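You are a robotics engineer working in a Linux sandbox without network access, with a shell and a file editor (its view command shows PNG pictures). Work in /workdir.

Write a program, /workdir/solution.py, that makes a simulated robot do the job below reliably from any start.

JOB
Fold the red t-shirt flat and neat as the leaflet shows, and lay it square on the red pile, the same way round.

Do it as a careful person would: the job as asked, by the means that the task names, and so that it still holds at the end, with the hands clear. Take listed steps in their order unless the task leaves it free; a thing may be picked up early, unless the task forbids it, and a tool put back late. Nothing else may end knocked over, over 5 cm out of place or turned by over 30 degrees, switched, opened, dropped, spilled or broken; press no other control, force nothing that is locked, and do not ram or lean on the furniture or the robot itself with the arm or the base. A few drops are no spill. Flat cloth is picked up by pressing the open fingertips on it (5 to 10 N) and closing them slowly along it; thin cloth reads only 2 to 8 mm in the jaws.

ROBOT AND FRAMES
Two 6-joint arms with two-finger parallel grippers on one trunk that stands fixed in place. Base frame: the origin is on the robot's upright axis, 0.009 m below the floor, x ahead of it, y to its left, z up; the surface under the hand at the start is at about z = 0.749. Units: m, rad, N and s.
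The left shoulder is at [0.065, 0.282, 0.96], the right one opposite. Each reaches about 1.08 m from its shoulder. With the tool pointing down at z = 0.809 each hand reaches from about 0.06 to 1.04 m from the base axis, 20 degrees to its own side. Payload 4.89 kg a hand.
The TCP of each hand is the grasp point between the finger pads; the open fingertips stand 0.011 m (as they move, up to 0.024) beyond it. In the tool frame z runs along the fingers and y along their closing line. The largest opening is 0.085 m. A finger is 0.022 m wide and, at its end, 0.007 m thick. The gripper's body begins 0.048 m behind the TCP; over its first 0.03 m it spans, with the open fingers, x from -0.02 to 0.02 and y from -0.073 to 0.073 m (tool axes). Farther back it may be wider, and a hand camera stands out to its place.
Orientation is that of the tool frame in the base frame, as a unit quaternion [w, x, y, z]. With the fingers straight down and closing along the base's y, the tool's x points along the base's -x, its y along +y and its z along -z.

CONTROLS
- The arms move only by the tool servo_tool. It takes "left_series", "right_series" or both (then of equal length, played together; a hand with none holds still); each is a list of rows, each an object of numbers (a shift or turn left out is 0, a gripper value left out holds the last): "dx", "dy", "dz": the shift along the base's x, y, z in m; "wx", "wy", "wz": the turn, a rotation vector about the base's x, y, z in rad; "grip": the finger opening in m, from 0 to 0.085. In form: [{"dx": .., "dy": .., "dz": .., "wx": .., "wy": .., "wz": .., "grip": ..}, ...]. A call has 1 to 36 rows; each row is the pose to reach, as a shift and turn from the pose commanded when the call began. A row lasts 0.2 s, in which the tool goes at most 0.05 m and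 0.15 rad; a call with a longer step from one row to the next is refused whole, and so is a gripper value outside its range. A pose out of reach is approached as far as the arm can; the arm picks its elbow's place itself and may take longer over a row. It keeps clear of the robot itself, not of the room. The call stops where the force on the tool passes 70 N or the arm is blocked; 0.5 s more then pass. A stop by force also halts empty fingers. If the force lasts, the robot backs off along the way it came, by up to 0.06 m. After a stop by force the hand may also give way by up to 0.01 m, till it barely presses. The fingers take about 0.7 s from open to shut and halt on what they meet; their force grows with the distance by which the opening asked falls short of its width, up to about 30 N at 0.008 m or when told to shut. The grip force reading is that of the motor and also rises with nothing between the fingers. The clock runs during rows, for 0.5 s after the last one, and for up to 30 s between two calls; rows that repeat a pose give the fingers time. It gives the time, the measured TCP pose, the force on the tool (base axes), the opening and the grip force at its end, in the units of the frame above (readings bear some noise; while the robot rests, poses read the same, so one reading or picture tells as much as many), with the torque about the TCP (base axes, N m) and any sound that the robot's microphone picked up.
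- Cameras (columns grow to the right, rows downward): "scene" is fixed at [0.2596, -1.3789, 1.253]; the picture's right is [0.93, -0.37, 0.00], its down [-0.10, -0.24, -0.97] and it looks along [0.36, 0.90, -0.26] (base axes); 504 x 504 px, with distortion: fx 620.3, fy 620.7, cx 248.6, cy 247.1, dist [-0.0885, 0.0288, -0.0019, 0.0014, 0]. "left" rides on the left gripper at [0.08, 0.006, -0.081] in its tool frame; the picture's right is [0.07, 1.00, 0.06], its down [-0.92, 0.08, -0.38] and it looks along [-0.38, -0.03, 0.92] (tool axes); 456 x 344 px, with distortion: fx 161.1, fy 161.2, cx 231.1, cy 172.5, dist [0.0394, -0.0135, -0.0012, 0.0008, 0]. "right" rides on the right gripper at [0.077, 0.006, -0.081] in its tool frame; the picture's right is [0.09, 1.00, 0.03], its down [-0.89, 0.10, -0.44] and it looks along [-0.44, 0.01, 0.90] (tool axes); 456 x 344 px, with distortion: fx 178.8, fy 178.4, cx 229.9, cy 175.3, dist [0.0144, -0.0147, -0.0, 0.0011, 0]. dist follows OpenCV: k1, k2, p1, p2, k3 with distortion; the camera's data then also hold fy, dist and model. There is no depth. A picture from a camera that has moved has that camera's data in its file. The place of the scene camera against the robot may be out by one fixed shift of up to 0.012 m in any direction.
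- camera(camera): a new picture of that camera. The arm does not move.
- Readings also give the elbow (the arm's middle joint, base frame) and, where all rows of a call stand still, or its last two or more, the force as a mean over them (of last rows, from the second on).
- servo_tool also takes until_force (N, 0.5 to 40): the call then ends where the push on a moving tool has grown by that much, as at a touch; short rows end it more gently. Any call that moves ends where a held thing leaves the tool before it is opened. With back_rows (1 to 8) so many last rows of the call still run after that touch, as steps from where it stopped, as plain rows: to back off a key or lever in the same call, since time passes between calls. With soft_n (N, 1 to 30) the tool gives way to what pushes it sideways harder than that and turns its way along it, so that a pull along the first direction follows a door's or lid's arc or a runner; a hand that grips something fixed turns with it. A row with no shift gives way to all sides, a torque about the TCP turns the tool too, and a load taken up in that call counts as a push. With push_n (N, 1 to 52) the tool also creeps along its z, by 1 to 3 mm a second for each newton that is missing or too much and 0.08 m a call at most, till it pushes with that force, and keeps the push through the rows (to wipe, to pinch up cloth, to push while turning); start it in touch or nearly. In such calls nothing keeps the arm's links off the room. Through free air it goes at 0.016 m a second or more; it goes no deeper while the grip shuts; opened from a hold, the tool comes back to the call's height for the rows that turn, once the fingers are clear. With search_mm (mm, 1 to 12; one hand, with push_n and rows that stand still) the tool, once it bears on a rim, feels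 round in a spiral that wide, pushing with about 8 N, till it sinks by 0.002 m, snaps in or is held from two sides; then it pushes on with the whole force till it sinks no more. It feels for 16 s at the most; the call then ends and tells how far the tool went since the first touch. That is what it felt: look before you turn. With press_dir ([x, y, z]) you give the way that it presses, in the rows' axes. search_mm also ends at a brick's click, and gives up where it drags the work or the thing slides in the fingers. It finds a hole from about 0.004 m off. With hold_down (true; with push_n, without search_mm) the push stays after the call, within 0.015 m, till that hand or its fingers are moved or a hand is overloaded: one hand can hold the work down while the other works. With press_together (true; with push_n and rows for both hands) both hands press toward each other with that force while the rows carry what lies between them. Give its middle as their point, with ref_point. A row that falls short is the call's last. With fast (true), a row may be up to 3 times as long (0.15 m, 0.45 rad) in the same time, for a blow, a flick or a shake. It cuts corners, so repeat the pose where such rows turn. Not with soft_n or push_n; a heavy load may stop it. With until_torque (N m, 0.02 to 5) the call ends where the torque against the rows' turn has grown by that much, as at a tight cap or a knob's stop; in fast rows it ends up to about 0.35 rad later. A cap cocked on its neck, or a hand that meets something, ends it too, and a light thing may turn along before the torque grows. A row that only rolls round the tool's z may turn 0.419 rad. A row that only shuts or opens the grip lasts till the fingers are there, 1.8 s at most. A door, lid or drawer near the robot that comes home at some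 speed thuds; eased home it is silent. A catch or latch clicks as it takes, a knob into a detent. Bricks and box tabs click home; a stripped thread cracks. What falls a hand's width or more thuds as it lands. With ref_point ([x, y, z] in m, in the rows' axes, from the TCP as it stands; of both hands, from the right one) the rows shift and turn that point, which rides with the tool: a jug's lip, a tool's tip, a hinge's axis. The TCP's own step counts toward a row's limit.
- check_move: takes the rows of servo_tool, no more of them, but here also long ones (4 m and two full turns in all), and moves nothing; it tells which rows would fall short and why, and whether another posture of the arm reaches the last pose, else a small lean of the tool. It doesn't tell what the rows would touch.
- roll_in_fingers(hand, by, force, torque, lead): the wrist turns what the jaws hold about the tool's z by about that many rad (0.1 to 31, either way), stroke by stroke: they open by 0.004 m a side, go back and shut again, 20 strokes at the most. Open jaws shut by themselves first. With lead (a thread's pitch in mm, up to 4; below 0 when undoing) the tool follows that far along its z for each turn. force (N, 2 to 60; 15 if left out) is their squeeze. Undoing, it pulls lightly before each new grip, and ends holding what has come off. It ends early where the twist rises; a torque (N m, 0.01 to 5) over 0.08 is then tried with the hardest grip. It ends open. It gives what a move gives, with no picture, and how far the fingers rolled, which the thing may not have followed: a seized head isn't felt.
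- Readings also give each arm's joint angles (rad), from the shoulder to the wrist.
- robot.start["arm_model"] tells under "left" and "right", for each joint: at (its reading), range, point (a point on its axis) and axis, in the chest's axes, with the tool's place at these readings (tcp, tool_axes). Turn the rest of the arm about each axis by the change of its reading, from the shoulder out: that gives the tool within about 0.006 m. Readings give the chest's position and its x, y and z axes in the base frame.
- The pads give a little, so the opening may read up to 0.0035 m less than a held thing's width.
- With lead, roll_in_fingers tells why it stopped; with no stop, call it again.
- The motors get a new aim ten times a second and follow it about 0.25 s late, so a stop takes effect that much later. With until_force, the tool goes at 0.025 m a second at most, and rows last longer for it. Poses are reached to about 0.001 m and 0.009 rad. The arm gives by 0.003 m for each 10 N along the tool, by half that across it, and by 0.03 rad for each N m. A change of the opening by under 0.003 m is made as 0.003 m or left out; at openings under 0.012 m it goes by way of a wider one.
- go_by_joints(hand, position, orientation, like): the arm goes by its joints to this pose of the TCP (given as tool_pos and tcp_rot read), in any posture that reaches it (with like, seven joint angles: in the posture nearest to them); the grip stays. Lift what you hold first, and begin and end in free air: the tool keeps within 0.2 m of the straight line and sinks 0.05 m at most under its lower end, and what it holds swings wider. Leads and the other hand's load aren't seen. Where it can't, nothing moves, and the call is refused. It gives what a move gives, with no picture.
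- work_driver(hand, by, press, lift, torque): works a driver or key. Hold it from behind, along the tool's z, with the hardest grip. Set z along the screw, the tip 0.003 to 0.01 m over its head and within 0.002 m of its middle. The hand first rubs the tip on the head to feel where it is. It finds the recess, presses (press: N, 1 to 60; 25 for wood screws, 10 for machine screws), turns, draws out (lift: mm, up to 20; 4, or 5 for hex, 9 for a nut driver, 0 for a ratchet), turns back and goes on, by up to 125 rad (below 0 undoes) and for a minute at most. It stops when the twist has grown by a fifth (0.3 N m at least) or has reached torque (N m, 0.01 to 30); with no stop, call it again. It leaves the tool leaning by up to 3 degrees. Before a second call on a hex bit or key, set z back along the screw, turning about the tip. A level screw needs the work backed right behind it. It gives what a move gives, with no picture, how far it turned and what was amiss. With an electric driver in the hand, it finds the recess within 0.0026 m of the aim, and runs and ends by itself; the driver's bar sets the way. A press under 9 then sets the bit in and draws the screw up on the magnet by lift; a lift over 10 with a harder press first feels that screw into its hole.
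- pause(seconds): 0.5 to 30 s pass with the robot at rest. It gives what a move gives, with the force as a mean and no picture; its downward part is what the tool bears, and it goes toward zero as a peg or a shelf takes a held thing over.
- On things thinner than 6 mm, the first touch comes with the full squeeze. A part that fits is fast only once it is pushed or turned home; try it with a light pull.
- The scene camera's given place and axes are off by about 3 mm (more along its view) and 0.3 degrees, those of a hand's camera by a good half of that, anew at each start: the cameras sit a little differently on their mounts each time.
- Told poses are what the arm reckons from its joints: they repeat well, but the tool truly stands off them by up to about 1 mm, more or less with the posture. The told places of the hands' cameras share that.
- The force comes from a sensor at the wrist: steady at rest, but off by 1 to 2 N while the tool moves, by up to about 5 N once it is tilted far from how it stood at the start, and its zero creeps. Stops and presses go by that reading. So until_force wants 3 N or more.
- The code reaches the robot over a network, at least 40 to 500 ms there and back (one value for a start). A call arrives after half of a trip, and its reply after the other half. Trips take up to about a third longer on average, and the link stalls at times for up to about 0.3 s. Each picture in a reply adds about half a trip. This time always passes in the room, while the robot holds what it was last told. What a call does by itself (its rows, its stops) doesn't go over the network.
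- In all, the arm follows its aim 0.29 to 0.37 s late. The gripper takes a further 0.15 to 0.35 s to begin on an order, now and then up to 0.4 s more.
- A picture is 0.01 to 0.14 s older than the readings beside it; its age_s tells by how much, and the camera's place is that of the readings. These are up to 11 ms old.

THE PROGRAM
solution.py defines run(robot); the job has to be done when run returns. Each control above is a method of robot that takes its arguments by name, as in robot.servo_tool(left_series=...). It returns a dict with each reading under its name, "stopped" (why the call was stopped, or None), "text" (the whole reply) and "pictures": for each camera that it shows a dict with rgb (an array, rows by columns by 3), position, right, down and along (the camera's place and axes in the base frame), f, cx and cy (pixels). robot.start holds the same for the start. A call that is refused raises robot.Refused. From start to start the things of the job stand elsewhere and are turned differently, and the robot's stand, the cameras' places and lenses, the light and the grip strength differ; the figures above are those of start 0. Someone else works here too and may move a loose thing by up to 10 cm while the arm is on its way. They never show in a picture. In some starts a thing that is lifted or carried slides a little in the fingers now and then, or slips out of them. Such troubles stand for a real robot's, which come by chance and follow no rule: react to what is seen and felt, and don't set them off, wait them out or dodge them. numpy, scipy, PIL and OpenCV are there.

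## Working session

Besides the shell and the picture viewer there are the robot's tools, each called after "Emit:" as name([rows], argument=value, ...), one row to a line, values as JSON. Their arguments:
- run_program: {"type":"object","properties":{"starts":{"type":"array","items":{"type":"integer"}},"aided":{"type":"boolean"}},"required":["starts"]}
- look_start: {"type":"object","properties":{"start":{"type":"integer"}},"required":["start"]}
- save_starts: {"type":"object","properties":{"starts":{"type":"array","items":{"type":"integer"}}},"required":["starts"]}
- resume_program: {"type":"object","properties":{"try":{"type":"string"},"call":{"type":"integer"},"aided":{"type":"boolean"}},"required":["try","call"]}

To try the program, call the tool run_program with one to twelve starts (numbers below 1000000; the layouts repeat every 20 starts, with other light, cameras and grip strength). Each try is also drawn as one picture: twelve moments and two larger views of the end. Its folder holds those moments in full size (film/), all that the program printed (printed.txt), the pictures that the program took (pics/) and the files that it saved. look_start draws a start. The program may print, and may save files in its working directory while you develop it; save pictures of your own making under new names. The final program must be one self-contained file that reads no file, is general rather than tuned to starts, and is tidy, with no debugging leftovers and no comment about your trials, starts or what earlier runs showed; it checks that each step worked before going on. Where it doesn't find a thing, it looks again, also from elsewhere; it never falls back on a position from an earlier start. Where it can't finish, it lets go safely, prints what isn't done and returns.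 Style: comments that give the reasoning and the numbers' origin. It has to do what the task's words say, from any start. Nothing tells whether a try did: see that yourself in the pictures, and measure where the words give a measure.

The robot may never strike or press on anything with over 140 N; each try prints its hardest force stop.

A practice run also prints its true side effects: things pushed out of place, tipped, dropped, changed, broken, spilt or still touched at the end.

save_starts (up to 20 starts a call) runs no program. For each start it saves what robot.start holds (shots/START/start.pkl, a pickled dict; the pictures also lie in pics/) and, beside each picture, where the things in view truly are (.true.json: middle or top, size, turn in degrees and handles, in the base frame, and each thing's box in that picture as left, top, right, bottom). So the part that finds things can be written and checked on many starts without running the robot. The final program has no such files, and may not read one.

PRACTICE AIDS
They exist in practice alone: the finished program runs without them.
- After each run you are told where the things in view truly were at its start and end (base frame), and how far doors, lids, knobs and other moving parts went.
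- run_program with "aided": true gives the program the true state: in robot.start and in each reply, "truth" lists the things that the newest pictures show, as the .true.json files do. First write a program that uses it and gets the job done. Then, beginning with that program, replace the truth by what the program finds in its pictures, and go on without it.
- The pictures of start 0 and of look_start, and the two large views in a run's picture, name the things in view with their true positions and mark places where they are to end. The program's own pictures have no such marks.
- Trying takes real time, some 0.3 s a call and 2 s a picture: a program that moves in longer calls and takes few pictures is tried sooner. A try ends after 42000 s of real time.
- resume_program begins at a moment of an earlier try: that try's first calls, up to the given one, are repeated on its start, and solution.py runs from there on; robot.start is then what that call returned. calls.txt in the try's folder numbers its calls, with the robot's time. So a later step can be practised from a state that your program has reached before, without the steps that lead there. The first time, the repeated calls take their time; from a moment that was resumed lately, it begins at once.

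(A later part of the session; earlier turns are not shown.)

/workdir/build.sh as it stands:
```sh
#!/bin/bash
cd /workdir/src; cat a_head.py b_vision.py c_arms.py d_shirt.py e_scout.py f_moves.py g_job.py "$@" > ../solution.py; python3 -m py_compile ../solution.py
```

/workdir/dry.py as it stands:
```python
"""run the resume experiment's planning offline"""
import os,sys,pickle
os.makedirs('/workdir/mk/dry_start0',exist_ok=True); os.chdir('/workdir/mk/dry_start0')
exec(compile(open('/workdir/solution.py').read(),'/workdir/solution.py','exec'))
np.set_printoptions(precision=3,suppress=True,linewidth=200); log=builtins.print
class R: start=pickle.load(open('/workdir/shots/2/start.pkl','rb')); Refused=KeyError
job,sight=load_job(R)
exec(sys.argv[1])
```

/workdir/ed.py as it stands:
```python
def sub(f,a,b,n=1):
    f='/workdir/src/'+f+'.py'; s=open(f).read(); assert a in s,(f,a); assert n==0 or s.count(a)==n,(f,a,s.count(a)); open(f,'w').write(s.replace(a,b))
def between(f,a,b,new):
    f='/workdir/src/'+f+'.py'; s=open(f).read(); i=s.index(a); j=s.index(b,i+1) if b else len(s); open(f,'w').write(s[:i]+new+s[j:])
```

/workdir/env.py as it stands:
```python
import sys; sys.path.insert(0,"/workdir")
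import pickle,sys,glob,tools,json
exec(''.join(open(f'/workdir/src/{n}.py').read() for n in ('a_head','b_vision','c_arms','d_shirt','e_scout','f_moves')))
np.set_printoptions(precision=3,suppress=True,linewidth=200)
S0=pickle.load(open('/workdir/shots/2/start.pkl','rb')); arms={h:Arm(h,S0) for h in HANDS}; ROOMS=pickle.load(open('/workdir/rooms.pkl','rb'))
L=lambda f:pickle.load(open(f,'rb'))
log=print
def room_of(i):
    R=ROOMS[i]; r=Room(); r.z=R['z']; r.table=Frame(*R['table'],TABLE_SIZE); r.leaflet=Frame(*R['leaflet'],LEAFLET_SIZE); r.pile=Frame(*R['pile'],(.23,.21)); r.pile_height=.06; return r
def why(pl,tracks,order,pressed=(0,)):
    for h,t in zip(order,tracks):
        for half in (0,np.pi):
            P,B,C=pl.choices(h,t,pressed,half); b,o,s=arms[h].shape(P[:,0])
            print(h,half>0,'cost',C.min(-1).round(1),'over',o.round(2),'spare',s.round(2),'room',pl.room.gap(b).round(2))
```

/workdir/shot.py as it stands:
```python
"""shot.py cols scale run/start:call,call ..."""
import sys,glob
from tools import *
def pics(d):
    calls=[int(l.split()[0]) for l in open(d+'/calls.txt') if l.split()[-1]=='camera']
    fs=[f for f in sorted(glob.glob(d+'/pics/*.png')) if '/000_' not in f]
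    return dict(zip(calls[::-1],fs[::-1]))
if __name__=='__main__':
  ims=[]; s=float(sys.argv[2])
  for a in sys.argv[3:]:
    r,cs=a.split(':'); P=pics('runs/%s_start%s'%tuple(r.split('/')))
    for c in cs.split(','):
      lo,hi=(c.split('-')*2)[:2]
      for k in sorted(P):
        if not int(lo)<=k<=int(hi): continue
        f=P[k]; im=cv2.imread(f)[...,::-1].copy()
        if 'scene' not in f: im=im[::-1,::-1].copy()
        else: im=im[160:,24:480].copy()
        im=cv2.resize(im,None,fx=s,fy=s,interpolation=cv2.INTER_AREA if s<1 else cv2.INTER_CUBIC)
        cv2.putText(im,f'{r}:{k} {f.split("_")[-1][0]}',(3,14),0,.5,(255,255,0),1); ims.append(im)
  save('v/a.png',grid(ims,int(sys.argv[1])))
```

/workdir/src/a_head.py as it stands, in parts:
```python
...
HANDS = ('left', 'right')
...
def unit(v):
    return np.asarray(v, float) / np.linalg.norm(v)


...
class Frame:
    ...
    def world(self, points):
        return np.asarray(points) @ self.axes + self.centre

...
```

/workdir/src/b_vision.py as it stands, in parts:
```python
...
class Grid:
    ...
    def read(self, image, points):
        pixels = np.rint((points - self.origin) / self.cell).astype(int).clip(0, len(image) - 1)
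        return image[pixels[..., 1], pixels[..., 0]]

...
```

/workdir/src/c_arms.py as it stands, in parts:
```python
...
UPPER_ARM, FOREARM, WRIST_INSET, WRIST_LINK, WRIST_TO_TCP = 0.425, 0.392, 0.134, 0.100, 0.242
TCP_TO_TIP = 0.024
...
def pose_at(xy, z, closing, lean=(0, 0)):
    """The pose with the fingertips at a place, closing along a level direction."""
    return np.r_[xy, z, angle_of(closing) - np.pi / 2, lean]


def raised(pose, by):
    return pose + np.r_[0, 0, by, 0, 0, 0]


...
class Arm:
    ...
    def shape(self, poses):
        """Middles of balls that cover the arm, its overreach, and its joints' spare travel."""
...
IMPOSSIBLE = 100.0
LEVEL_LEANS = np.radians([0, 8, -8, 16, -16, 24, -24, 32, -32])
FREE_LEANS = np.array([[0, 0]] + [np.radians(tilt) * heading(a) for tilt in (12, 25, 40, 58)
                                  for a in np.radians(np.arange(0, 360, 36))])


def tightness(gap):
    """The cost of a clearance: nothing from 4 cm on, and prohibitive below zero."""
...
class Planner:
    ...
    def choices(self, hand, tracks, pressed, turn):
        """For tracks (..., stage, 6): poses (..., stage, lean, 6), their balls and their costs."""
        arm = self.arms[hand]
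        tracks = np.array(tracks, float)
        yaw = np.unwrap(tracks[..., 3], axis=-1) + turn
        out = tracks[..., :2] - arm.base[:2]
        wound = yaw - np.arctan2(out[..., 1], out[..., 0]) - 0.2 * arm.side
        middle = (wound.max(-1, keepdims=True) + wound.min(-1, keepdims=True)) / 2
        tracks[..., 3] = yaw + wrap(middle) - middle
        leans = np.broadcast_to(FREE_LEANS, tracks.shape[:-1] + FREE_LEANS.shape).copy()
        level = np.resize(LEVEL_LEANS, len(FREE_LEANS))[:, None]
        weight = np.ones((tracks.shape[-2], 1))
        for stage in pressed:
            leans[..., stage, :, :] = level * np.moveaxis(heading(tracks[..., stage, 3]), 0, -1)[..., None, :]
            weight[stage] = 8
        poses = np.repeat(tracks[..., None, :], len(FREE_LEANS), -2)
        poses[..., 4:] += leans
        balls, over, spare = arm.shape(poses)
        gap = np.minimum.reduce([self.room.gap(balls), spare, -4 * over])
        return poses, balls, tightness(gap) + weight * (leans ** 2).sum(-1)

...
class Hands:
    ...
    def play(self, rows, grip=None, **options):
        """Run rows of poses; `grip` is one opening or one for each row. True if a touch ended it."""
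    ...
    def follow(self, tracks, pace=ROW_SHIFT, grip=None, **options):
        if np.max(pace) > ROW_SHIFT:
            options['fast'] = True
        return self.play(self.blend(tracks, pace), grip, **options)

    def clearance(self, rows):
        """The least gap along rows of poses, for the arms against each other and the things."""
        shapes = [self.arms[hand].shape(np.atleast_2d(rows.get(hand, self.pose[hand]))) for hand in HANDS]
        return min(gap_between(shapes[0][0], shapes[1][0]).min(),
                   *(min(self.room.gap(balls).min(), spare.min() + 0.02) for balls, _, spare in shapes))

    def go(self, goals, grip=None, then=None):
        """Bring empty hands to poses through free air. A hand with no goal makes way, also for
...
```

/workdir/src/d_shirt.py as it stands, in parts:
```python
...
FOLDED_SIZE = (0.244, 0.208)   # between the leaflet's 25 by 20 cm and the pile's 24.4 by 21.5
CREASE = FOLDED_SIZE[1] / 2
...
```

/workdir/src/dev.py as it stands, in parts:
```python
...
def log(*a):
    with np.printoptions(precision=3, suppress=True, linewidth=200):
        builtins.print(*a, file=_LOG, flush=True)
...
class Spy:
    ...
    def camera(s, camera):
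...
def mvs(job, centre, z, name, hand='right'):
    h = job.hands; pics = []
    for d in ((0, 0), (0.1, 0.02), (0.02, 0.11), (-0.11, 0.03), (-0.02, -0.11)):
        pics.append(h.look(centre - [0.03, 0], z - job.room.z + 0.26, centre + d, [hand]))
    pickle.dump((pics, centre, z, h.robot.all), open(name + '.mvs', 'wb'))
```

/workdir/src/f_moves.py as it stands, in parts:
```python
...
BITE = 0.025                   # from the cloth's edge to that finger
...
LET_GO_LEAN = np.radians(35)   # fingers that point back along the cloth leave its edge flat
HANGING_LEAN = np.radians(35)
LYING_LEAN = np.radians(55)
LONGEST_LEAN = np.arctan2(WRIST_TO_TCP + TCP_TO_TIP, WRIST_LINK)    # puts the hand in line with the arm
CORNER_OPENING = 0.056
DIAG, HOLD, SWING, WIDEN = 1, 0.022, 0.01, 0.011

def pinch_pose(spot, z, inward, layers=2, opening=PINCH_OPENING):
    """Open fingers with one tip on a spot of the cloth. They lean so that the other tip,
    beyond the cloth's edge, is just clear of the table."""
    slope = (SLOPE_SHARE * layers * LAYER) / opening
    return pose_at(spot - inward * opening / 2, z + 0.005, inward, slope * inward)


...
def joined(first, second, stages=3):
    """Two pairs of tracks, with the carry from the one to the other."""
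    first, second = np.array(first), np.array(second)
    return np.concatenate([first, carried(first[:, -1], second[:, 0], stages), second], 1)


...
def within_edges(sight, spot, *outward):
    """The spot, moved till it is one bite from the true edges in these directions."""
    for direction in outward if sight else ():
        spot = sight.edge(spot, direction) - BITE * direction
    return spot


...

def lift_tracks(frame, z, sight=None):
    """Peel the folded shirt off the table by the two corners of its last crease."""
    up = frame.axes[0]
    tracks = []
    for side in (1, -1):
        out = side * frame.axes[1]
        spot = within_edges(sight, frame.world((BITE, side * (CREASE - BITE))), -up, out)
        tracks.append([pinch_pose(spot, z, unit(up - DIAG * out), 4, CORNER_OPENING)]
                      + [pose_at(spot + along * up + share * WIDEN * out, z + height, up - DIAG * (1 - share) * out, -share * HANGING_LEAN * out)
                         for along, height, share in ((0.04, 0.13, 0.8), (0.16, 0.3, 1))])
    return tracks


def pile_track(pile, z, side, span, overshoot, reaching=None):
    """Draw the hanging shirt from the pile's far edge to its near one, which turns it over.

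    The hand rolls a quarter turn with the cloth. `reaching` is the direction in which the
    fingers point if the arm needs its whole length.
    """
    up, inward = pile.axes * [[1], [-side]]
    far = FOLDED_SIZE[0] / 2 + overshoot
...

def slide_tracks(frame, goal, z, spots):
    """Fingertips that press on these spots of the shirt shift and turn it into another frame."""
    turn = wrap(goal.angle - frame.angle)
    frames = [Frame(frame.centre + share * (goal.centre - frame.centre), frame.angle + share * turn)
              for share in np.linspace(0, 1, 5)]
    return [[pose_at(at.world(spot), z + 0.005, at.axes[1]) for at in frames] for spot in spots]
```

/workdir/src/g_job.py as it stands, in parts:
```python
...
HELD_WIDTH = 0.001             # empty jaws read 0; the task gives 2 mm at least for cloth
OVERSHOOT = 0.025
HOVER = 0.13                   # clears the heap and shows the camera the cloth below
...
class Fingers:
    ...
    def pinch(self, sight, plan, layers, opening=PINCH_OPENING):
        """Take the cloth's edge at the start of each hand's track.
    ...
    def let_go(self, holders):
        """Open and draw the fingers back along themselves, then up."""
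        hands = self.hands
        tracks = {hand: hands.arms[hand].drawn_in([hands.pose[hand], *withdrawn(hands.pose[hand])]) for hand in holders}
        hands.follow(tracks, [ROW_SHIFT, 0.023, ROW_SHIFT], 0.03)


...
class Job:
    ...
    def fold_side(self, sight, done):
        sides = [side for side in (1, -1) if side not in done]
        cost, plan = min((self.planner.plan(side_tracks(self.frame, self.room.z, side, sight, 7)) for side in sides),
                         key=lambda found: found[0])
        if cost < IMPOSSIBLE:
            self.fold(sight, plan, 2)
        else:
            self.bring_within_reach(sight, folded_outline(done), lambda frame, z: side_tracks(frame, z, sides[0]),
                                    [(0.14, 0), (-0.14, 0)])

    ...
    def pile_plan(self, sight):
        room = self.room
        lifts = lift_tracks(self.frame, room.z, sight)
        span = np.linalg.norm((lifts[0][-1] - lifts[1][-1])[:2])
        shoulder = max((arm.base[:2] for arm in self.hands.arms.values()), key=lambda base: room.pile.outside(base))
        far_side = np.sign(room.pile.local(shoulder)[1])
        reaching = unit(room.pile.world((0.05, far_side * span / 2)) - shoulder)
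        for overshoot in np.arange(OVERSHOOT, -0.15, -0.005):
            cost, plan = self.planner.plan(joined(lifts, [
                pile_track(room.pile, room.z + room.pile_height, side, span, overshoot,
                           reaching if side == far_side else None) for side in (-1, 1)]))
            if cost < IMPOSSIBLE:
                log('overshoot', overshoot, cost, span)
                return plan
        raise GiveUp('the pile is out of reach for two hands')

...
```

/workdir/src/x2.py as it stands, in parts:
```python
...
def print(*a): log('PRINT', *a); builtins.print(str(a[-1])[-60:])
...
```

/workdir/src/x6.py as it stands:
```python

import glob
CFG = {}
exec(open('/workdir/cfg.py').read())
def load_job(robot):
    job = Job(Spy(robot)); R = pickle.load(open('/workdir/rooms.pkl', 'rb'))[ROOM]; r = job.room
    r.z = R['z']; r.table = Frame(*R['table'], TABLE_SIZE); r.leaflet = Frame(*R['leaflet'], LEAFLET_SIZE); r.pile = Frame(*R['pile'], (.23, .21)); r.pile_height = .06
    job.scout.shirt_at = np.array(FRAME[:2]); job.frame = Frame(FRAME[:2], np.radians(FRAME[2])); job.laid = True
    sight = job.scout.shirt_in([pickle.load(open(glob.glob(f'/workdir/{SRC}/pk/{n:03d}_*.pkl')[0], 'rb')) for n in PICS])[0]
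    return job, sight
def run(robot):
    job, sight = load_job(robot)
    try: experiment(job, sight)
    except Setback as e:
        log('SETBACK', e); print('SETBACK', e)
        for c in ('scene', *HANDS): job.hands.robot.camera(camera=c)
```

```bash
cd /workdir; cut -c1-190 runs/018_start122/log.txt runs/019_start122/log.txt | grep -v ' press '; python3 mvs.py runs/017_start122/end.mvs:.4995,-.547,-9 runs/018_start122/end.mvs runs/019_start122/end.mvs
```

```text
overshoot 0.015 1.5350074502955329 0.18900264548413082
#4 [87 t=304.2 +2.8] pinch l:[0.523 0.224 0.767] F[1.5 1.0 7.9] w0.0069 g17.1 r:[0.528 0.064 0.766] F[0.5 -0.6 6.3] w0.0069 g15.4 
#5 [207 t=312.5 +8.3] experiment l:[0.518 -0.44 1.046] F[1.7 -4.6 2.7] w0.0051 g30.9 r:[0.494 -0.666 1.047] F[0.1 2.8 0.5] w0.0051 g31.0 
#6   truth [[0.518, -0.49, 0.823], [0.496, -0.614, 0.828], [0.522, -0.54, 0.887], [0.523, -0.566, 0.891]] [0.542, -0.545, 0.811] 1.061 0.09
#7   truth [[0.515, -0.488, 0.823], [0.494, -0.613, 0.828], [0.519, -0.539, 0.887], [0.519, -0.565, 0.891]] [0.536, -0.544, 0.811] 1.061 0.08
#8   truth [[0.519, -0.49, 0.823], [0.498, -0.614, 0.828], [0.523, -0.54, 0.887], [0.525, -0.567, 0.891]] [0.544, -0.546, 0.811] 1.061 0.09
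#9 [287 t=318.3 +5.8] experiment l:[0.411 -0.422 0.832] F[1.8 -4.4 2.3] w0.0048 g30.4 r:[0.373 -0.637 0.833] F[1.1 2.4 0.8] w0.0051 g30.3 
#10   truth [[0.602, -0.498, 0.813], [0.577, -0.64, 0.811], [0.553, -0.554, 0.802], [0.55, -0.563, 0.813]] [0.623, -0.565, 0.798] 0.837 0.3
#13 [343 t=322.2 +3.9] let_go l:[0.399 -0.388 0.94] F[1.9 0.7 1.7] w0.0297 g0.0 r:[0.349 -0.66 0.944] F[-0.5 -1.3 -0.1] w0.03 g0.1 
#15   truth [[0.602, -0.499, 0.81], [0.577, -0.641, 0.81], [0.553, -0.555, 0.802], [0.551, -0.564, 0.811]] [0.622, -0.566, 0.797] 0.839 0.3
overshoot 0.015 2.3493053295565867 0.16300306745579982
#4 [106 t=302.0 +2.8] pinch l:[0.524 0.222 0.769] F[2.5 -0.2 7.2] w0.0069 g19.8 r:[0.529 0.066 0.767] F[1.4 0.4 8.2] w0.0069 g27.7 
#5 [202 t=308.8 +6.8] experiment l:[0.514 -0.453 1.046] F[1.5 -5.1 2.0] w0.0051 g31.1 r:[0.497 -0.645 1.057] F[-0.2 4.2 0.3] w0.0063 g25.7 
#6   truth [[0.506, -0.509, 0.826], [0.492, -0.61, 0.838], [0.52, -0.529, 0.897], [0.506, -0.568, 0.902]] [0.525, -0.548, 0.808] 1.063 0.08
#7   truth [[0.516, -0.512, 0.826], [0.498, -0.612, 0.838], [0.528, -0.531, 0.897], [0.515, -0.571, 0.902]] [0.543, -0.554, 0.808] 1.063 0.09
#8   truth [[0.509, -0.511, 0.826], [0.495, -0.611, 0.838], [0.524, -0.53, 0.896], [0.51, -0.569, 0.902]] [0.535, -0.552, 0.808] 1.063 0.09
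#9 [290 t=314.6 +5.8] experiment l:[0.408 -0.433 0.831] F[2.5 -3.1 3.6] w0.0048 g30.6 r:[0.384 -0.622 0.839] F[1.2 1.9 2.2] w0.0063 g25.6 
#10   truth [[0.612, -0.516, 0.803], [0.563, -0.643, 0.807], [0.536, -0.538, 0.803], [0.533, -0.58, 0.808]] [0.622, -0.579, 0.796] 0.84 0.28
#13 [333 t=317.6 +3.0] let_go l:[0.399 -0.399 0.939] F[1.5 0.5 1.4] w0.03 g0.0 r:[0.378 -0.642 0.959] F[-0.8 -0.4 -0.4] w0.0303 g0.0 
#15   truth [[0.613, -0.516, 0.799], [0.564, -0.645, 0.805], [0.536, -0.538, 0.803], [0.534, -0.581, 0.807]] [0.622, -0.58, 0.795] 0.844 0.3
runs/017_start122/end.mvs height pct 5/50/90/99 [10. 25. 36. 39.] 41 [[-115, -102], [97, -118], [92, 117], [-109, 96]]
runs/018_start122/end.mvs height pct 5/50/90/99 [10. 25. 37. 42.] 43 [[-112, -104], [93, -118], [100, 110], [-109, 91]]
runs/019_start122/end.mvs height pct 5/50/90/99 [12. 25. 33. 43.] 48 [[-121, -105], [103, -112], [108, 99], [-103, 89]]
```

View /workdir/v/a.png

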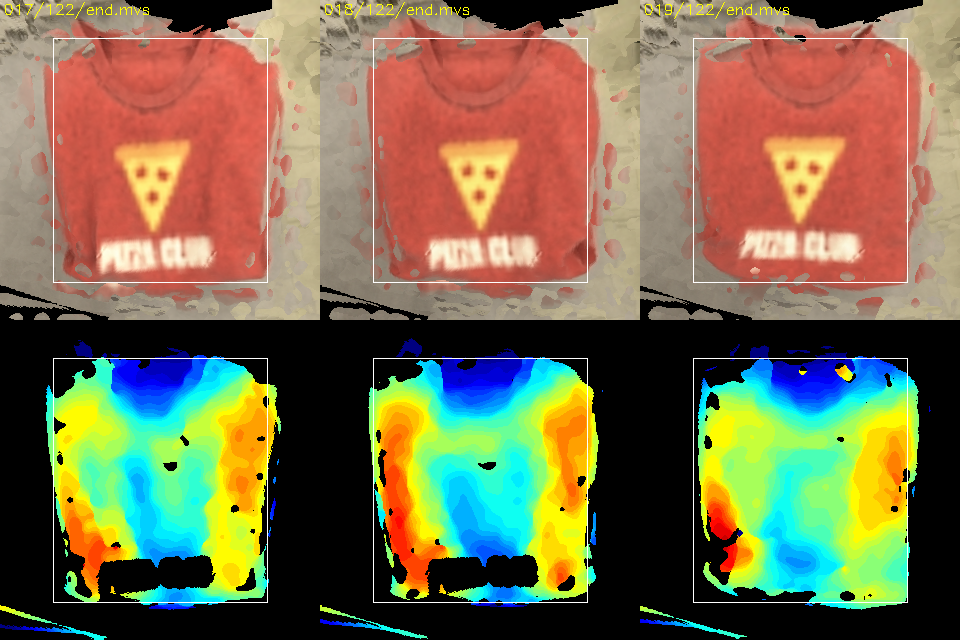

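```bash
cd /workdir && python3 - <<'EOF'
from ed import *
between('f_moves','HANGING_LEAN =','\n\ndef pinch_pose','''CREASE_OPENING = 0.056         # the eight layers of the last crease bulge further out
CREASE_HELD = 0.022            # how far that crease comes to lie behind the fingertips
SWING = 0.02                   # the hanging halves part, which puts the collar this far ahead
''')
between('f_moves','def lift_tracks','def slide_tracks','''def lift_tracks(frame, z, sight=None):
    """Peel the folded shirt off the table by its last crease, where the fingers clamp the flaps too."""
    up, left = frame.axes
    spots = [within_edges(sight, frame.world((BITE, side * (CREASE - BITE))), -up, side * left) for side in (1, -1)]
    return [[pinch_pose(spot, z, up, 4, CREASE_OPENING)]
            + [pose_at(spot + along * up, z + height, up) for along, height in ((0.04, 0.13), (0.16, 0.3))]
            for spot in spots]


def pile_tracks(pile, z, span, overshoot):
    """Draw the hanging shirt from the pile's far edge to its near one, which turns it over."""
    up = pile.axes[0]
    far = FOLDED_SIZE[0] / 2 + overshoot
    end = CREASE_HELD - FOLDED_SIZE[0] / 2 + min(overshoot + SWING, 0)
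    stages = ((far - 0.12, 0.25, 0), (far, 0.24, 0), ((far + end) / 2, 0.125, 0.3), (end + 0.025, 0.04, 0.85), (end, 0.02, 1))
    return [[pose_at(pile.world((along, side * span / 2)), z + height, up, share * LET_GO_LEAN * up)
             for along, height, share in stages] for side in (-1, 1)]


''')
sub('c_arms','''                                  for a in np.radians(np.arange(0, 360, 36))])
''','''                                  for a in np.radians(np.arange(0, 360, 36))])
LONGEST_LEAN = np.arctan2(WRIST_TO_TCP + TCP_TO_TIP, WRIST_LINK)    # puts the hand in line with the arm
STRETCHES = np.array([0.25, 0.45, 0.6, 0.75, 0.88, 1])              # shares of the way to that lean
''')
sub('c_arms','''        leans = np.broadcast_to(FREE_LEANS, tracks.shape[:-1] + FREE_LEANS.shape).copy()
        level = np.resize(LEVEL_LEANS, len(FREE_LEANS))[:, None]
''','''        longest = LONGEST_LEAN * out / np.linalg.norm(out, axis=-1, keepdims=True) - tracks[..., 4:]
        leans = np.concatenate([np.broadcast_to(FREE_LEANS, tracks.shape[:-1] + FREE_LEANS.shape),
                                STRETCHES[:, None] * longest[..., None, :]], -2)
        level = np.resize(LEVEL_LEANS, leans.shape[-2])[:, None]
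''')
sub('c_arms','np.repeat(tracks[..., None, :], len(FREE_LEANS), -2)','np.repeat(tracks[..., None, :], leans.shape[-2], -2)')
sub('g_job','CORNER_OPENING','CREASE_OPENING')
between('g_job','        shoulder = max(','            if cost < IMPOSSIBLE:\n                log(','''        for overshoot in np.arange(OVERSHOOT, -0.15, -0.005):
            cost, plan = self.planner.plan(joined(lifts, pile_tracks(room.pile, room.z + room.pile_height, span, overshoot)))
''')
sub('g_job','OVERSHOOT = 0.025','OVERSHOOT = 0.01')
EOF
cat > cfg.py <<'EOF'
ROOM=122; SRC='runs/013_start122'; PICS=(119,121,123); FRAME=(0.55,0.143,181.6)
def nudge(job, spot, shift, force):
    hands=job.hands; z=job.room.z+job.room.pile_height; pile=job.room.pile
    pose=pose_at(pile.world(spot), z+0.06, pile.axes[1])
    hands.go({'right':raised(pose,0.02)},0.085)
    hands.follow({'right':[raised(pose,-0.05)]},0.02)
    hands.play({'right':np.array([hands.pose['right']]*5)},push_n=force,press_dir=[0,0,-1])
    hands.follow({'right':[hands.pose['right']+np.r_[np.array(shift)@pile.axes,0,0,0,0]]},0.01,push_n=force,press_dir=[0,0,-1])
    hands.follow({'right':[raised(hands.pose['right'],0.06)]}); hands.robot.camera(camera='scene')
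def experiment(job, sight):
    hands=job.hands; cam=lambda *c:[hands.robot.camera(camera=x) for x in c]; room=job.room
    plan = job.pile_plan(sight)
    job.scout.still_there=lambda *a:True
    job.fingers.pinch(sight, plan, 4, CREASE_OPENING)
    hands.follow({hand: track[1:7] for hand, track in plan.items()})
    cam('scene')
    hands.follow({hand: track[7:] for hand, track in plan.items()}, [0.035]*3+[0.02])
    cam('scene',*HANDS)
    job.fingers.let_go(plan)
    mvs(job, room.pile.centre, room.z+.06, 'end')
    cam('scene')
    nudge(job,(0.03,0),(0.03,0),5)
    mvs(job, room.pile.centre, room.z+.06, 'pat')
EOF
./build.sh dev.py x6.py; python3 dry.py "p=job.pile_plan(sight); [print(h,'\n',t) for h,t in p.items()]"
```

```text
overshoot 0.01 5.846600010748601 0.1570031846810759
right 
 [[ 0.553  0.066  0.741  1.599 -0.114  0.137]
 [ 0.485  0.064  0.866  1.599 -0.065  0.199]
 [ 0.365  0.061  1.036  1.599 -0.065  0.199]
 [ 0.398 -0.112  1.038  0.765  0.     0.   ]
 [ 0.431 -0.284  1.041 -0.069  0.     0.   ]
 [ 0.464 -0.456  1.043 -0.902  0.     0.   ]
 [ 0.497 -0.628  1.046 -1.736  0.     0.   ]
 [ 0.615 -0.648  1.036 -1.736  0.     0.   ]
 [ 0.501 -0.629  0.921 -1.736  0.181 -0.03 ]
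 [ 0.411 -0.614  0.836 -1.736  0.159  0.171]
 [ 0.387 -0.61   0.816 -1.736  0.038  0.31 ]]
left 
 [[ 0.548  0.223  0.741  1.599 -0.106 -0.143]
 [ 0.48   0.221  0.866  1.599  0.065 -0.199]
 [ 0.36   0.218  1.036  1.599  0.065 -0.199]
 [ 0.401  0.045  1.038  0.765 -0.169 -0.123]
 [ 0.441 -0.128  1.041 -0.069 -0.065 -0.199]
 [ 0.482 -0.3    1.043 -0.902 -0.065 -0.199]
 [ 0.523 -0.474  1.046 -1.736  0.216 -0.664]
 [ 0.641 -0.493  1.036 -1.736  0.572 -0.899]
 [ 0.527 -0.474  0.921 -1.736  0.397 -0.694]
 [ 0.437 -0.459  0.836 -1.736  0.296 -0.749]
 [ 0.412 -0.455  0.816 -1.736  0.038 -0.511]]
```

```bash
cd /workdir && python3 - <<'EOF'
from ed import *
sub('f_moves','z + height, up, share * LET_GO_LEAN * up)','z + height, -up, share * LET_GO_LEAN * up)')
EOF
./build.sh dev.py x6.py; python3 dry.py "p=job.pile_plan(sight); [print(h,'\n',t[5:]) for h,t in p.items()]"
```

```text
overshoot 0.01 5.152257428353286 0.1570031846810759
right 
 [[ 0.464 -0.456  1.043  1.454  0.     0.   ]
 [ 0.497 -0.628  1.046  1.406  0.     0.   ]
 [ 0.615 -0.648  1.036  1.406  0.     0.   ]
 [ 0.501 -0.629  0.921  1.406  0.181 -0.03 ]
 [ 0.411 -0.614  0.836  1.406  0.159  0.171]
 [ 0.387 -0.61   0.816  1.406  0.038  0.31 ]]
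left 
 [[ 0.482 -0.3    1.043 -1.688 -0.065 -0.199]
 [ 0.523 -0.474  1.046 -1.736  0.216 -0.664]
 [ 0.641 -0.493  1.036 -1.736  0.572 -0.899]
 [ 0.527 -0.474  0.921 -1.736  0.397 -0.694]
 [ 0.437 -0.459  0.836 -1.736  0.296 -0.749]
 [ 0.412 -0.455  0.816 -1.736  0.038 -0.511]]
```

Emit:
resume_program(try="runs/013_start122", call=123, aided=true)

```text
start 122: the program ran to its end; ended at 358 s after 38 calls; force stops 0; side effects: none; picture: runs/020_start122/film.png
truly, at the start (base frame, m): red t-shirt middle [0.557, 0.053, 0.765], its own corners (two of the hem, then the upper outer ends) [[0.477, 0.062, 0.736], [0.55, 0.023, 0.739], [0.557, -0.034, 0.736], [0.489, 0.133, 0.736]], the middle of its top edge [0.658, 0.042, 0.744], 18% lying open; shirt leaflet middle [0.795, -0.409, 0.868], turned -91.0 degrees
truly, at the end (base frame, m): red t-shirt middle [0.499, -0.549, 0.81], its own corners (two of the hem, then the upper outer ends) [[0.616, -0.518, 0.801], [0.572, -0.637, 0.804], [0.555, -0.546, 0.802], [0.529, -0.579, 0.805]], the middle of its top edge [0.628, -0.574, 0.783], 29% lying open; folded red t-shirt middle [0.499, -0.547, 0.787], turned -99.0 degrees; folded red t-shirt middle [0.5, -0.56, 0.766], turned -98.0 degrees; folded red t-shirt middle [0.507, -0.556, 0.745], turned -100.0 degrees; shirt leaflet middle [0.795, -0.409, 0.868], turned -91.0 degrees
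```

```bash
cd /workdir; cut -c1-190 runs/020_start122/log.txt | grep -v ' press '; python3 mvs.py runs/020_start122/end.mvs:.4995,-.547,-9 runs/020_start122/pat.mvs; cp v/a.png v/b.png; python3 shot.py 2 0.93 020/122:131-145; python3 -c "
from tools import *
a=cv2.imread('v/a.png')[:640]; b=cv2.imread('v/b.png'); cv2.imwrite('v/a.png',np.hstack([b,a]))"
```

```text
overshoot 0.01 5.205032076329235 0.1570031846810759
#4 [77 t=302.3 +2.8] pinch l:[0.524 0.222 0.77] F[2.7 -0.1 9.4] w0.0072 g26.8 r:[0.53 0.065 0.767] F[1.7 0.5 7.0] w0.0075 g17.7 
#5 [190 t=309.9 +7.6] experiment l:[0.516 -0.458 1.06] F[1.9 -0.8 1.5] w0.006 g22.8 r:[0.496 -0.628 1.067] F[-1.0 1.5 0.5] w0.0069 g15.3 
#6   truth [[0.491, -0.514, 0.826], [0.485, -0.61, 0.833], [0.514, -0.534, 0.891], [0.503, -0.572, 0.911]] [0.539, -0.55, 0.81] 1.065 0.08
#7 [287 t=314.2 +4.3] experiment l:[0.412 -0.444 0.838] F[3.6 -0.9 4.9] w0.006 g22.2 r:[0.386 -0.618 0.839] F[0.4 -0.4 2.4] w0.0069 g15.0 
#8   truth [[0.599, -0.516, 0.803], [0.567, -0.636, 0.807], [0.547, -0.545, 0.809], [0.523, -0.579, 0.806]] [0.62, -0.567, 0.798] 0.842 0.28
#10   truth [[0.599, -0.516, 0.803], [0.567, -0.636, 0.807], [0.547, -0.545, 0.809], [0.522, -0.579, 0.806]] [0.62, -0.567, 0.798] 0.842 0.28
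#11 [344 t=317.9 +3.7] let_go l:[0.41 -0.421 0.956] F[1.3 0.3 0.4] w0.0297 g0.1 r:[0.384 -0.632 0.961] F[-0.9 -0.5 -0.1] w0.0297 g0.0 
#13   truth [[0.598, -0.517, 0.801], [0.569, -0.636, 0.805], [0.548, -0.545, 0.808], [0.523, -0.579, 0.806]] [0.62, -0.567, 0.798] 0.838 0.29
#24 [369 t=340.1 +1.6] nudge r:[0.528 -0.554 0.83] F[-0.3 -0.1 1.2] w0.0849 g0.3 
#25 [389 t=341.9 +1.8] nudge r:[0.528 -0.554 0.825] F[-0.2 0.2 1.1] w0.0849 g0.2 
#26 [406 t=343.4 +1.5] nudge r:[0.556 -0.559 0.823] F[-1.1 -0.6 0.9] w0.0849 g0.2 
#27 [420 t=344.6 +1.2] nudge r:[0.556 -0.559 0.882] F[-0.4 0.1 0.0] w0.0849 g0.1 
#28   truth [[0.616, -0.518, 0.801], [0.572, -0.637, 0.804], [0.555, -0.546, 0.802], [0.529, -0.579, 0.805]] [0.628, -0.574, 0.783] 0.838 0.29
runs/020_start122/end.mvs height pct 5/50/90/99 [ 9. 27. 34. 40.] 42 [[-119, -103], [106, -105], [100, 101], [-114, 91]]
runs/020_start122/pat.mvs height pct 5/50/90/99 [15. 25. 36. 40.] 42 [[-112, -95], [112, -105], [114, 96], [-92, 101]]
```

View /workdir/v/a.png

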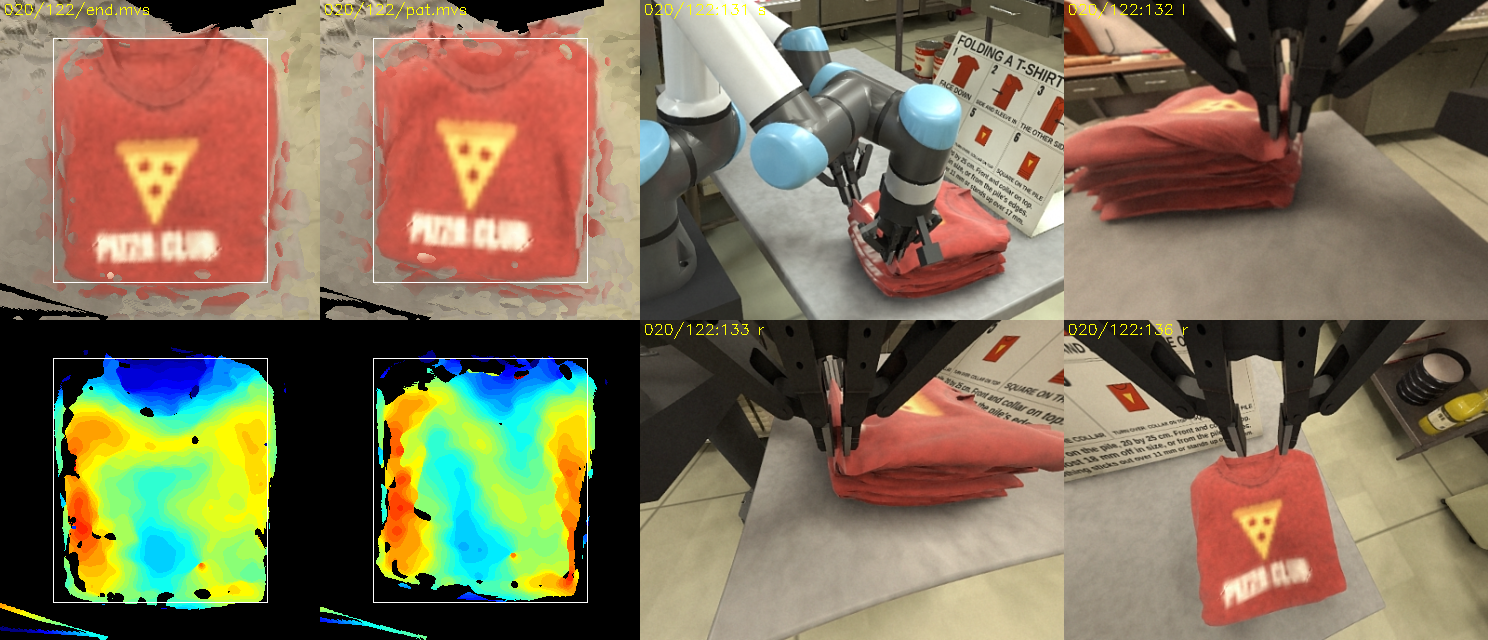

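```bash
cd /workdir && python3 - <<'EOF'
from ed import *
sub('f_moves','''SWING = 0.02                   # the hanging halves part, which puts the collar this far ahead
''','')
between('f_moves','def pile_tracks','def slide_tracks','''def pile_tracks(pile, z, span, short):
    """Draw the hanging shirt from the pile's far edge to its near one, which turns it over.

    Hands that stop `short` of the far edge swing the collar the rest of the way. The shirt swings
    once in 0.8 s, so a run-up of half that time throws its end ahead by 0.6 of the run.
    """
    up = pile.axes[0]
    far, end = FOLDED_SIZE[0] / 2 - short, CREASE_HELD - FOLDED_SIZE[0] / 2
    stages = ((far - (short + 0.02) / 0.6, 0.255, 0), (far, 0.25, 0), (min(far, 0.015), 0.125, 0.3),
              (end + 0.025, 0.04, 0.85), (end, 0.02, 1))
    return [[pose_at(pile.world((along, side * span / 2)), z + height, -up, share * 0.5 * LET_GO_LEAN * up)
             for along, height, share in stages] for side in (-1, 1)]


''')
between('g_job','        for overshoot in np.arange(OVERSHOOT','            if cost < IMPOSSIBLE:\n                log(','''        for short in np.arange(OVERSHOOT, 0.16, 0.01):
            cost, plan = self.planner.plan(joined(lifts, pile_tracks(room.pile, room.z + room.pile_height, span, short)))
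''')
sub('g_job',"log('overshoot', overshoot","log('short', short")
sub('g_job','OVERSHOOT = 0.01','OVERSHOOT = 0')
EOF
cat > cfg.py <<'EOF'
ROOM=122; SRC='runs/013_start122'; PICS=(119,121,123); FRAME=(0.55,0.143,181.6)
OVERSHOOT=0.09
def experiment(job, sight):
    hands=job.hands; cam=lambda *c:[hands.robot.camera(camera=x) for x in c]; room=job.room
    plan = job.pile_plan(sight)
    t=plan['left']; d=unit(t[7,:2]-hands.arms['left'].base[:2]); t[6:8,4:]=1.15*d; t[5,4:]=.7*d; t[8,4:]=1.0*d; t[9:,4:]=.85*d
    plan['right'][6,4:]=plan['right'][7,4:]
    log(hands.clearance({h:p[5:] for h,p in plan.items()}), plan)
    if 'DRY' in globals(): return
    job.scout.still_there=lambda *a:True
    job.fingers.pinch(sight, plan, 4, CREASE_OPENING)
    hands.follow({hand: track[1:7] for hand, track in plan.items()})
    cam('scene')
    hands.follow({hand: track[7:9] for hand, track in plan.items()}, [np.linalg.norm(t[7,:3]-t[6,:3])*.52,0.065])
    cam('scene')
    hands.follow({hand: track[9:] for hand, track in plan.items()}, [0.035,0.02])
    cam('scene')
    job.fingers.let_go(plan)
    mvs(job, room.pile.centre, room.z+.06, 'end')
    cam('scene')
EOF
./build.sh dev.py x6.py; python3 dry.py "DRY=1; experiment(job,sight)"
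```

```text
short 0.09 2.5355969111072545 0.1570031846810759
-0.01729172900913825 {'right': array([[ 0.553,  0.066,  0.741,  1.599, -0.11 , -0.003],
       [ 0.485,  0.064,  0.866,  1.599,  0.   ,  0.   ],
       [ 0.365,  0.061,  1.036,  1.599,  0.   ,  0.   ],
       [ 0.358, -0.105,  1.039,  1.55 ,  0.   ,  0.   ],
       [ 0.351, -0.271,  1.043,  1.502,  0.   ,  0.   ],
       [ 0.343, -0.436,  1.047,  1.454, -0.065,  0.199],
       [ 0.336, -0.602,  1.051,  1.406,  0.   ,  0.   ],
       [ 0.517, -0.632,  1.046,  1.406,  0.   ,  0.   ],
       [ 0.5  , -0.629,  0.921,  1.406,  0.09 , -0.015],
       [ 0.411, -0.614,  0.836,  1.406,  0.191,  0.157],
       [ 0.387, -0.61 ,  0.816,  1.406,  0.166,  0.365]]), 'left': array([[ 0.548,  0.223,  0.741, -1.543, -0.11 , -0.003],
       [ 0.48 ,  0.221,  0.866, -1.543,  0.   ,  0.   ],
       [ 0.36 ,  0.218,  1.036, -1.543, -0.209,  0.   ],
       [ 0.36 ,  0.052,  1.039, -1.591, -0.209,  0.   ],
       [ 0.361, -0.114,  1.043, -1.639,  0.   ,  0.   ],
       [ 0.361, -0.28 ,  1.047, -1.688,  0.332, -0.616],
       [ 0.362, -0.447,  1.051, -1.736,  0.545, -1.013],
       [ 0.543, -0.477,  1.046, -1.736,  0.545, -1.013],
       [ 0.526, -0.474,  0.921, -1.736,  0.474, -0.881],
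       [ 0.437, -0.459,  0.836, -1.736,  0.403, -0.749],
       [ 0.412, -0.455,  0.816, -1.736,  0.403, -0.749]])}
```

```bash
cd /workdir && sed -i "s/; d=unit(t\[7.*/; t[6,4:]=t[7,4:]/; s/), plan)/), t[5:])/" cfg.py; python3 dry.py "DRY=1; experiment(job,sight)"
```

```text
short 0.09 2.5355969111072545 0.1570031846810759
0.024009352023282554 [[ 0.361 -0.28   1.047 -1.688  0.     0.   ]
 [ 0.362 -0.447  1.051 -1.736  0.216 -0.664]
 [ 0.543 -0.477  1.046 -1.736  0.216 -0.664]
 [ 0.526 -0.474  0.921 -1.736  0.372 -0.651]
 [ 0.437 -0.459  0.836 -1.736  0.121 -0.458]
 [ 0.412 -0.455  0.816 -1.736  0.166 -0.465]]
```

Emit:
resume_program(try="runs/013_start122", call=123, aided=true)

```text
start 122: the program ran to its end; ended at 334 s after 22 calls; force stops 0; side effects: none; picture: runs/021_start122/film.png
truly, at the start (base frame, m): red t-shirt middle [0.557, 0.053, 0.765], its own corners (two of the hem, then the upper outer ends) [[0.477, 0.062, 0.736], [0.55, 0.023, 0.739], [0.557, -0.034, 0.736], [0.489, 0.133, 0.736]], the middle of its top edge [0.658, 0.042, 0.744], 18% lying open; shirt leaflet middle [0.795, -0.409, 0.868], turned -91.0 degrees
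truly, at the end (base frame, m): red t-shirt middle [0.487, -0.549, 0.813], its own corners (two of the hem, then the upper outer ends) [[0.556, -0.503, 0.799], [0.559, -0.637, 0.806], [0.546, -0.546, 0.804], [0.533, -0.578, 0.81]], the middle of its top edge [0.569, -0.557, 0.799], 27% lying open; folded red t-shirt middle [0.499, -0.547, 0.787], turned -99.0 degrees; folded red t-shirt middle [0.501, -0.56, 0.766], turned -98.0 degrees; folded red t-shirt middle [0.507, -0.556, 0.745], turned -100.0 degrees; shirt leaflet middle [0.795, -0.409, 0.868], turned -91.0 degrees
```

```bash
cd /workdir; cut -c1-190 runs/021_start122/log.txt | grep '^#' | grep -v ' press '; python3 mvs.py runs/021_start122/end.mvs:.4995,-.547,-9; cp v/a.png v/b.png; python3 shot.py 2 0.93 021/122:128-136; python3 -c "
from tools import *
a=cv2.imread('v/a.png')[:640]; b=cv2.imread('v/b.png'); cv2.imwrite('v/a.png',np.hstack([b,a]))"
```

```text
#4 [75 t=302.1 +2.9] pinch l:[0.524 0.223 0.768] F[2.6 -0.9 7.8] w0.0069 g19.3 r:[0.529 0.066 0.767] F[1.4 1.1 8.5] w0.0075 g18.7 
#5 [159 t=309.0 +6.9] experiment l:[0.356 -0.432 1.065] F[1.5 -0.3 1.2] w0.006 g16.9 r:[0.334 -0.602 1.072] F[-0.3 1.6 0.0] w0.0069 g15.3 
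#6   truth [[0.324, -0.47, 0.83], [0.328, -0.592, 0.838], [0.333, -0.508, 0.893], [0.34, -0.551, 0.913]] [0.351, -0.521, 0.812] 1.07 0.09
#7 [185 t=311.1 +2.1] experiment l:[0.518 -0.459 0.939] F[2.0 -0.4 1.5] w0.0051 g30.7 r:[0.498 -0.629 0.944] F[0.1 1.1 0.9] w0.0069 g16.0 
#8   truth [[0.559, -0.504, 0.799], [0.565, -0.636, 0.8], [0.55, -0.549, 0.803], [0.552, -0.578, 0.81]] [0.57, -0.556, 0.799] 0.943 0.16
#9 [231 t=313.4 +2.3] experiment l:[0.409 -0.445 0.839] F[3.8 -0.8 5.8] w0.0057 g31.2 r:[0.383 -0.619 0.839] F[0.5 0.4 1.2] w0.0069 g16.1 
#10   truth [[0.556, -0.503, 0.799], [0.558, -0.637, 0.807], [0.545, -0.546, 0.805], [0.532, -0.578, 0.811]] [0.57, -0.557, 0.799] 0.843 0.25
#11 [284 t=317.5 +4.1] let_go l:[0.401 -0.425 0.956] F[1.2 0.1 1.0] w0.0297 g0.1 r:[0.375 -0.634 0.959] F[0.3 -0.3 0.1] w0.0297 g0.0 
#13   truth [[0.556, -0.503, 0.799], [0.559, -0.637, 0.806], [0.546, -0.546, 0.804], [0.533, -0.578, 0.81]] [0.569, -0.557, 0.799] 0.841 0.27
runs/021_start122/end.mvs height pct 5/50/90/99 [19. 31. 40. 49.] 45 [[-117, -103], [86, -113], [96, 107], [-103, 100]]
```

View /workdir/v/a.png

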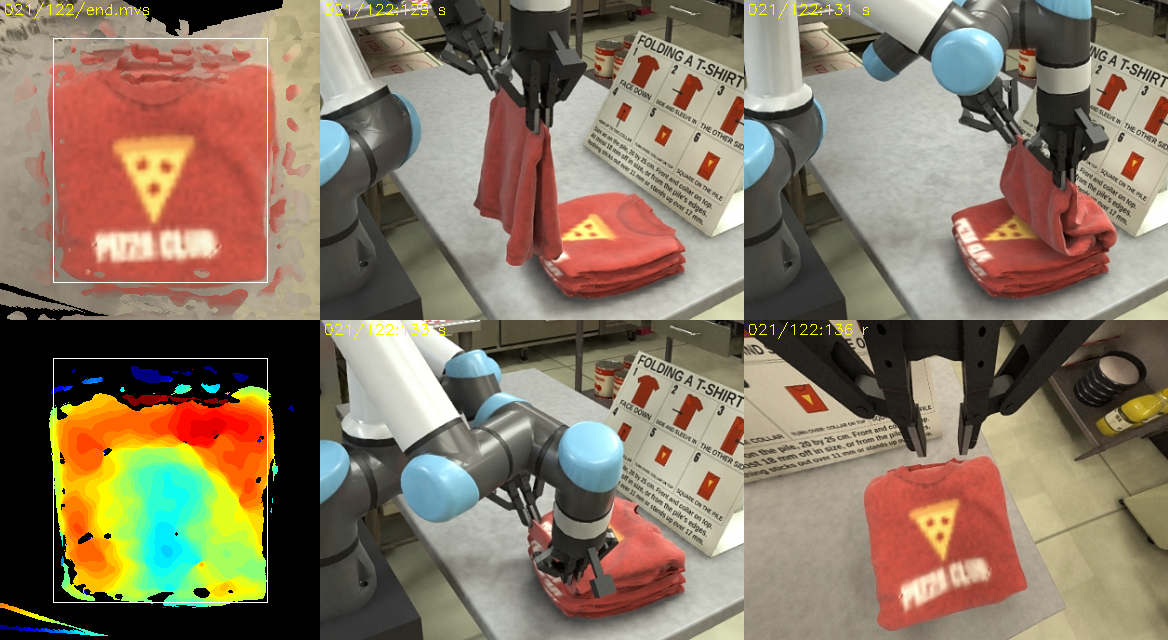

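```bash
cd /workdir && cat > chain.py <<'EOF'
import numpy as np
def sim(rows,drag,tau,order,L=.24,N=10,kb=2e-4,dt=.002,extra=.6):
    """rows: (M,R,2) hand x,z ; returns tip x at first touch, slope of last third, final"""
    rows=np.asarray(rows,float); M=len(rows); l=L/N
    P=rows[:,0,None]+np.c_[np.zeros(N+1),-l*np.arange(N+1)]; V=0*P; f=[rows[:,0].copy() for _ in range(order)]
    touch=np.full((M,4),np.nan); hist=[]
    for t in np.arange(0,.2*(rows.shape[1]-1)+extra,dt):
        k=min(int(t/.2),rows.shape[1]-2); a=min(t/.2-k,1); u=rows[:,k]*(1-a)+rows[:,k+1]*a
        for g in f: g+=(u-g)*dt/tau; u=g
        F=np.zeros_like(P); F[...,1]=-9.81; c=(P[:,2:]-2*P[:,1:-1]+P[:,:-2])*kb/l**4; F[:,2:]-=c; F[:,:-2]-=c; F[:,1:-1]+=2*c
        F[...,0]-=drag*V[...,0]; Q=P+dt*(V+dt*F); Q[:,0]=u
        for it in range(12):
            for s in (0,1):
                d=Q[:,s+1::2]-Q[:,s:-1:2]; n=np.linalg.norm(d,axis=-1,keepdims=True); e=d*(1-l/n)/2; Q[:,s+1::2]-=e; Q[:,s:-1:2]+=e; Q[:,0]=u
        V=(Q-P)/dt; P=Q; m=np.isnan(touch[:,0])&(P[:,-1,1]<0); touch[m]=np.c_[P[m,-1,0],(P[m,-1,0]-P[m,-4,0])/3/l,V[m,-1,0],np.full(m.sum(),t)]; hist.append(P[:,-1].copy())
    return touch,np.array(hist)
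if __name__=='__main__':
    np.set_printoptions(precision=3,suppress=True,linewidth=200)
    A=[(-.183,.255),(-.092,.252),(0,.25),(-.008,.187),(-.017,.125),(-.017,.125)]
    B=[(-.183,.255),(-.092,.252),(0,.25),(0,.25),(0,.25),(0,.25)]
    C=[(-.183,.26),(-.092,.26),(0,.26),(0,.25),(-.02,.17),(-.05,.12)]
    D=[(-.183,.28),(-.092,.28),(0,.28),(0,.24),(-.02,.17),(-.05,.12)]
    E=[(-.183,.27),(-.092,.27),(0,.27),(0,.22),(-.02,.17),(-.05,.12)]
    for drag in(1,3,5):
      for tau,order in((.04,2),(.1,2),(.15,1)):
        t,h=sim([A,B,C,D,E],drag,tau,order); k=h[:,1,0].argmax(); print(drag,tau,order,'A',t[0],'free peak',h[k,1],k*.002,'C',t[2,:2],'D',t[3,:2],'E',t[4,:2])
EOF
python3 chain.py
```

```text
1 0.04 2 A [-0.009  0.037  0.946  0.494] free peak [0.127 0.05 ] 0.718 C [0.118 0.708] D [0.115 0.691] E [0.119 0.695]
1 0.1 2 A [-0.043 -0.094  0.758  0.564] free peak [0.088 0.03 ] 0.81 C [0.091 0.534] D [0.089 0.522] E [0.085 0.488]
1 0.15 1 A [-0.039 -0.065  0.761  0.514] free peak [0.09  0.032] 0.754 C [0.092 0.553] D [0.089 0.54 ] E [0.088 0.522]
3 0.04 2 A [-0.037 -0.144  0.729  0.504] free peak [0.088 0.029] 0.736 C [0.093 0.537] D [0.086 0.499] E [0.032 0.055]
3 0.1 2 A [-0.063 -0.213  0.615  0.578] free peak [0.055 0.018] 0.842 C [0.051 0.306] D [0.047 0.285] E [0.01  0.078]
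3 0.15 1 A [-0.061 -0.199  0.611  0.528] free peak [0.056 0.018] 0.782 C [0.055 0.341] D [0.05  0.319] E [0.011 0.082]
5 0.04 2 A [-0.056 -0.273  0.582  0.52 ] free peak [0.058 0.018] 0.76 C [0.051 0.3  ] D [0.034 0.17 ] E [-0.01  -0.156]
5 0.1 2 A [-0.077 -0.296  0.521  0.594] free peak [0.032 0.012] 0.888 C [0.01  0.089] D [0.007 0.075] E [-0.024 -0.092]
5 0.15 1 A [-0.076 -0.294  0.513  0.544] free peak [0.031 0.013] 0.8240000000000001 C [0.014 0.128] D [0.009 0.105] E [-0.023 -0.091]
```

```bash
cd /workdir && python3 - <<'EOF'
s=open('cfg.py').read()
s=s.replace("t[6,4:]=t[7,4:]\n","t[6,4:]=t[7,4:]\n    for p in plan.values(): p[6:8,2]=room.z+.06+.265; p[6,:2]-=.03*room.pile.axes[0]; p[8,:2]-=.02*room.pile.axes[0]\n")
s=s.replace("hands.follow({hand: track[7:9] for hand, track in plan.items()}, [np.linalg.norm(t[7,:3]-t[6,:3])*.52,0.065])","hands.follow({hand: [track[7],raised(track[7],-.01),track[8]] for hand, track in plan.items()}, [np.linalg.norm(t[7,:3]-t[6,:3])*.52,0.07,0.07])")
open('cfg.py','w').write(s)
EOF
python3 dry.py "DRY=1; experiment(job,sight)"
```

```text
short 0.09 2.5355969111072545 0.1570031846810759
-0.01145173499909069 [[ 0.361 -0.28   1.047 -1.688  0.     0.   ]
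 [ 0.332 -0.442  1.061 -1.736  0.216 -0.664]
 [ 0.543 -0.477  1.061 -1.736  0.216 -0.664]
 [ 0.506 -0.471  0.921 -1.736  0.372 -0.651]
 [ 0.437 -0.459  0.836 -1.736  0.121 -0.458]
 [ 0.412 -0.455  0.816 -1.736  0.166 -0.465]]
```

Emit:
resume_program(try="runs/013_start122", call=123, aided=true)

```text
start 122: the program ran to its end; ended at 336 s after 22 calls; force stops 0; side effects: none; picture: runs/022_start122/film.png
truly, at the start (base frame, m): red t-shirt middle [0.557, 0.053, 0.765], its own corners (two of the hem, then the upper outer ends) [[0.477, 0.062, 0.736], [0.55, 0.023, 0.739], [0.557, -0.034, 0.736], [0.489, 0.133, 0.736]], the middle of its top edge [0.658, 0.042, 0.744], 18% lying open; shirt leaflet middle [0.795, -0.409, 0.868], turned -91.0 degrees
truly, at the end (base frame, m): red t-shirt middle [0.463, -0.544, 0.814], its own corners (two of the hem, then the upper outer ends) [[0.551, -0.497, 0.799], [0.528, -0.634, 0.8], [0.497, -0.537, 0.802], [0.497, -0.56, 0.81]], the middle of its top edge [0.602, -0.562, 0.799], 27% lying open; folded red t-shirt middle [0.499, -0.547, 0.787], turned -99.0 degrees; folded red t-shirt middle [0.5, -0.56, 0.766], turned -98.0 degrees; folded red t-shirt middle [0.507, -0.556, 0.745], turned -100.0 degrees; shirt leaflet middle [0.795, -0.409, 0.868], turned -91.0 degrees
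```

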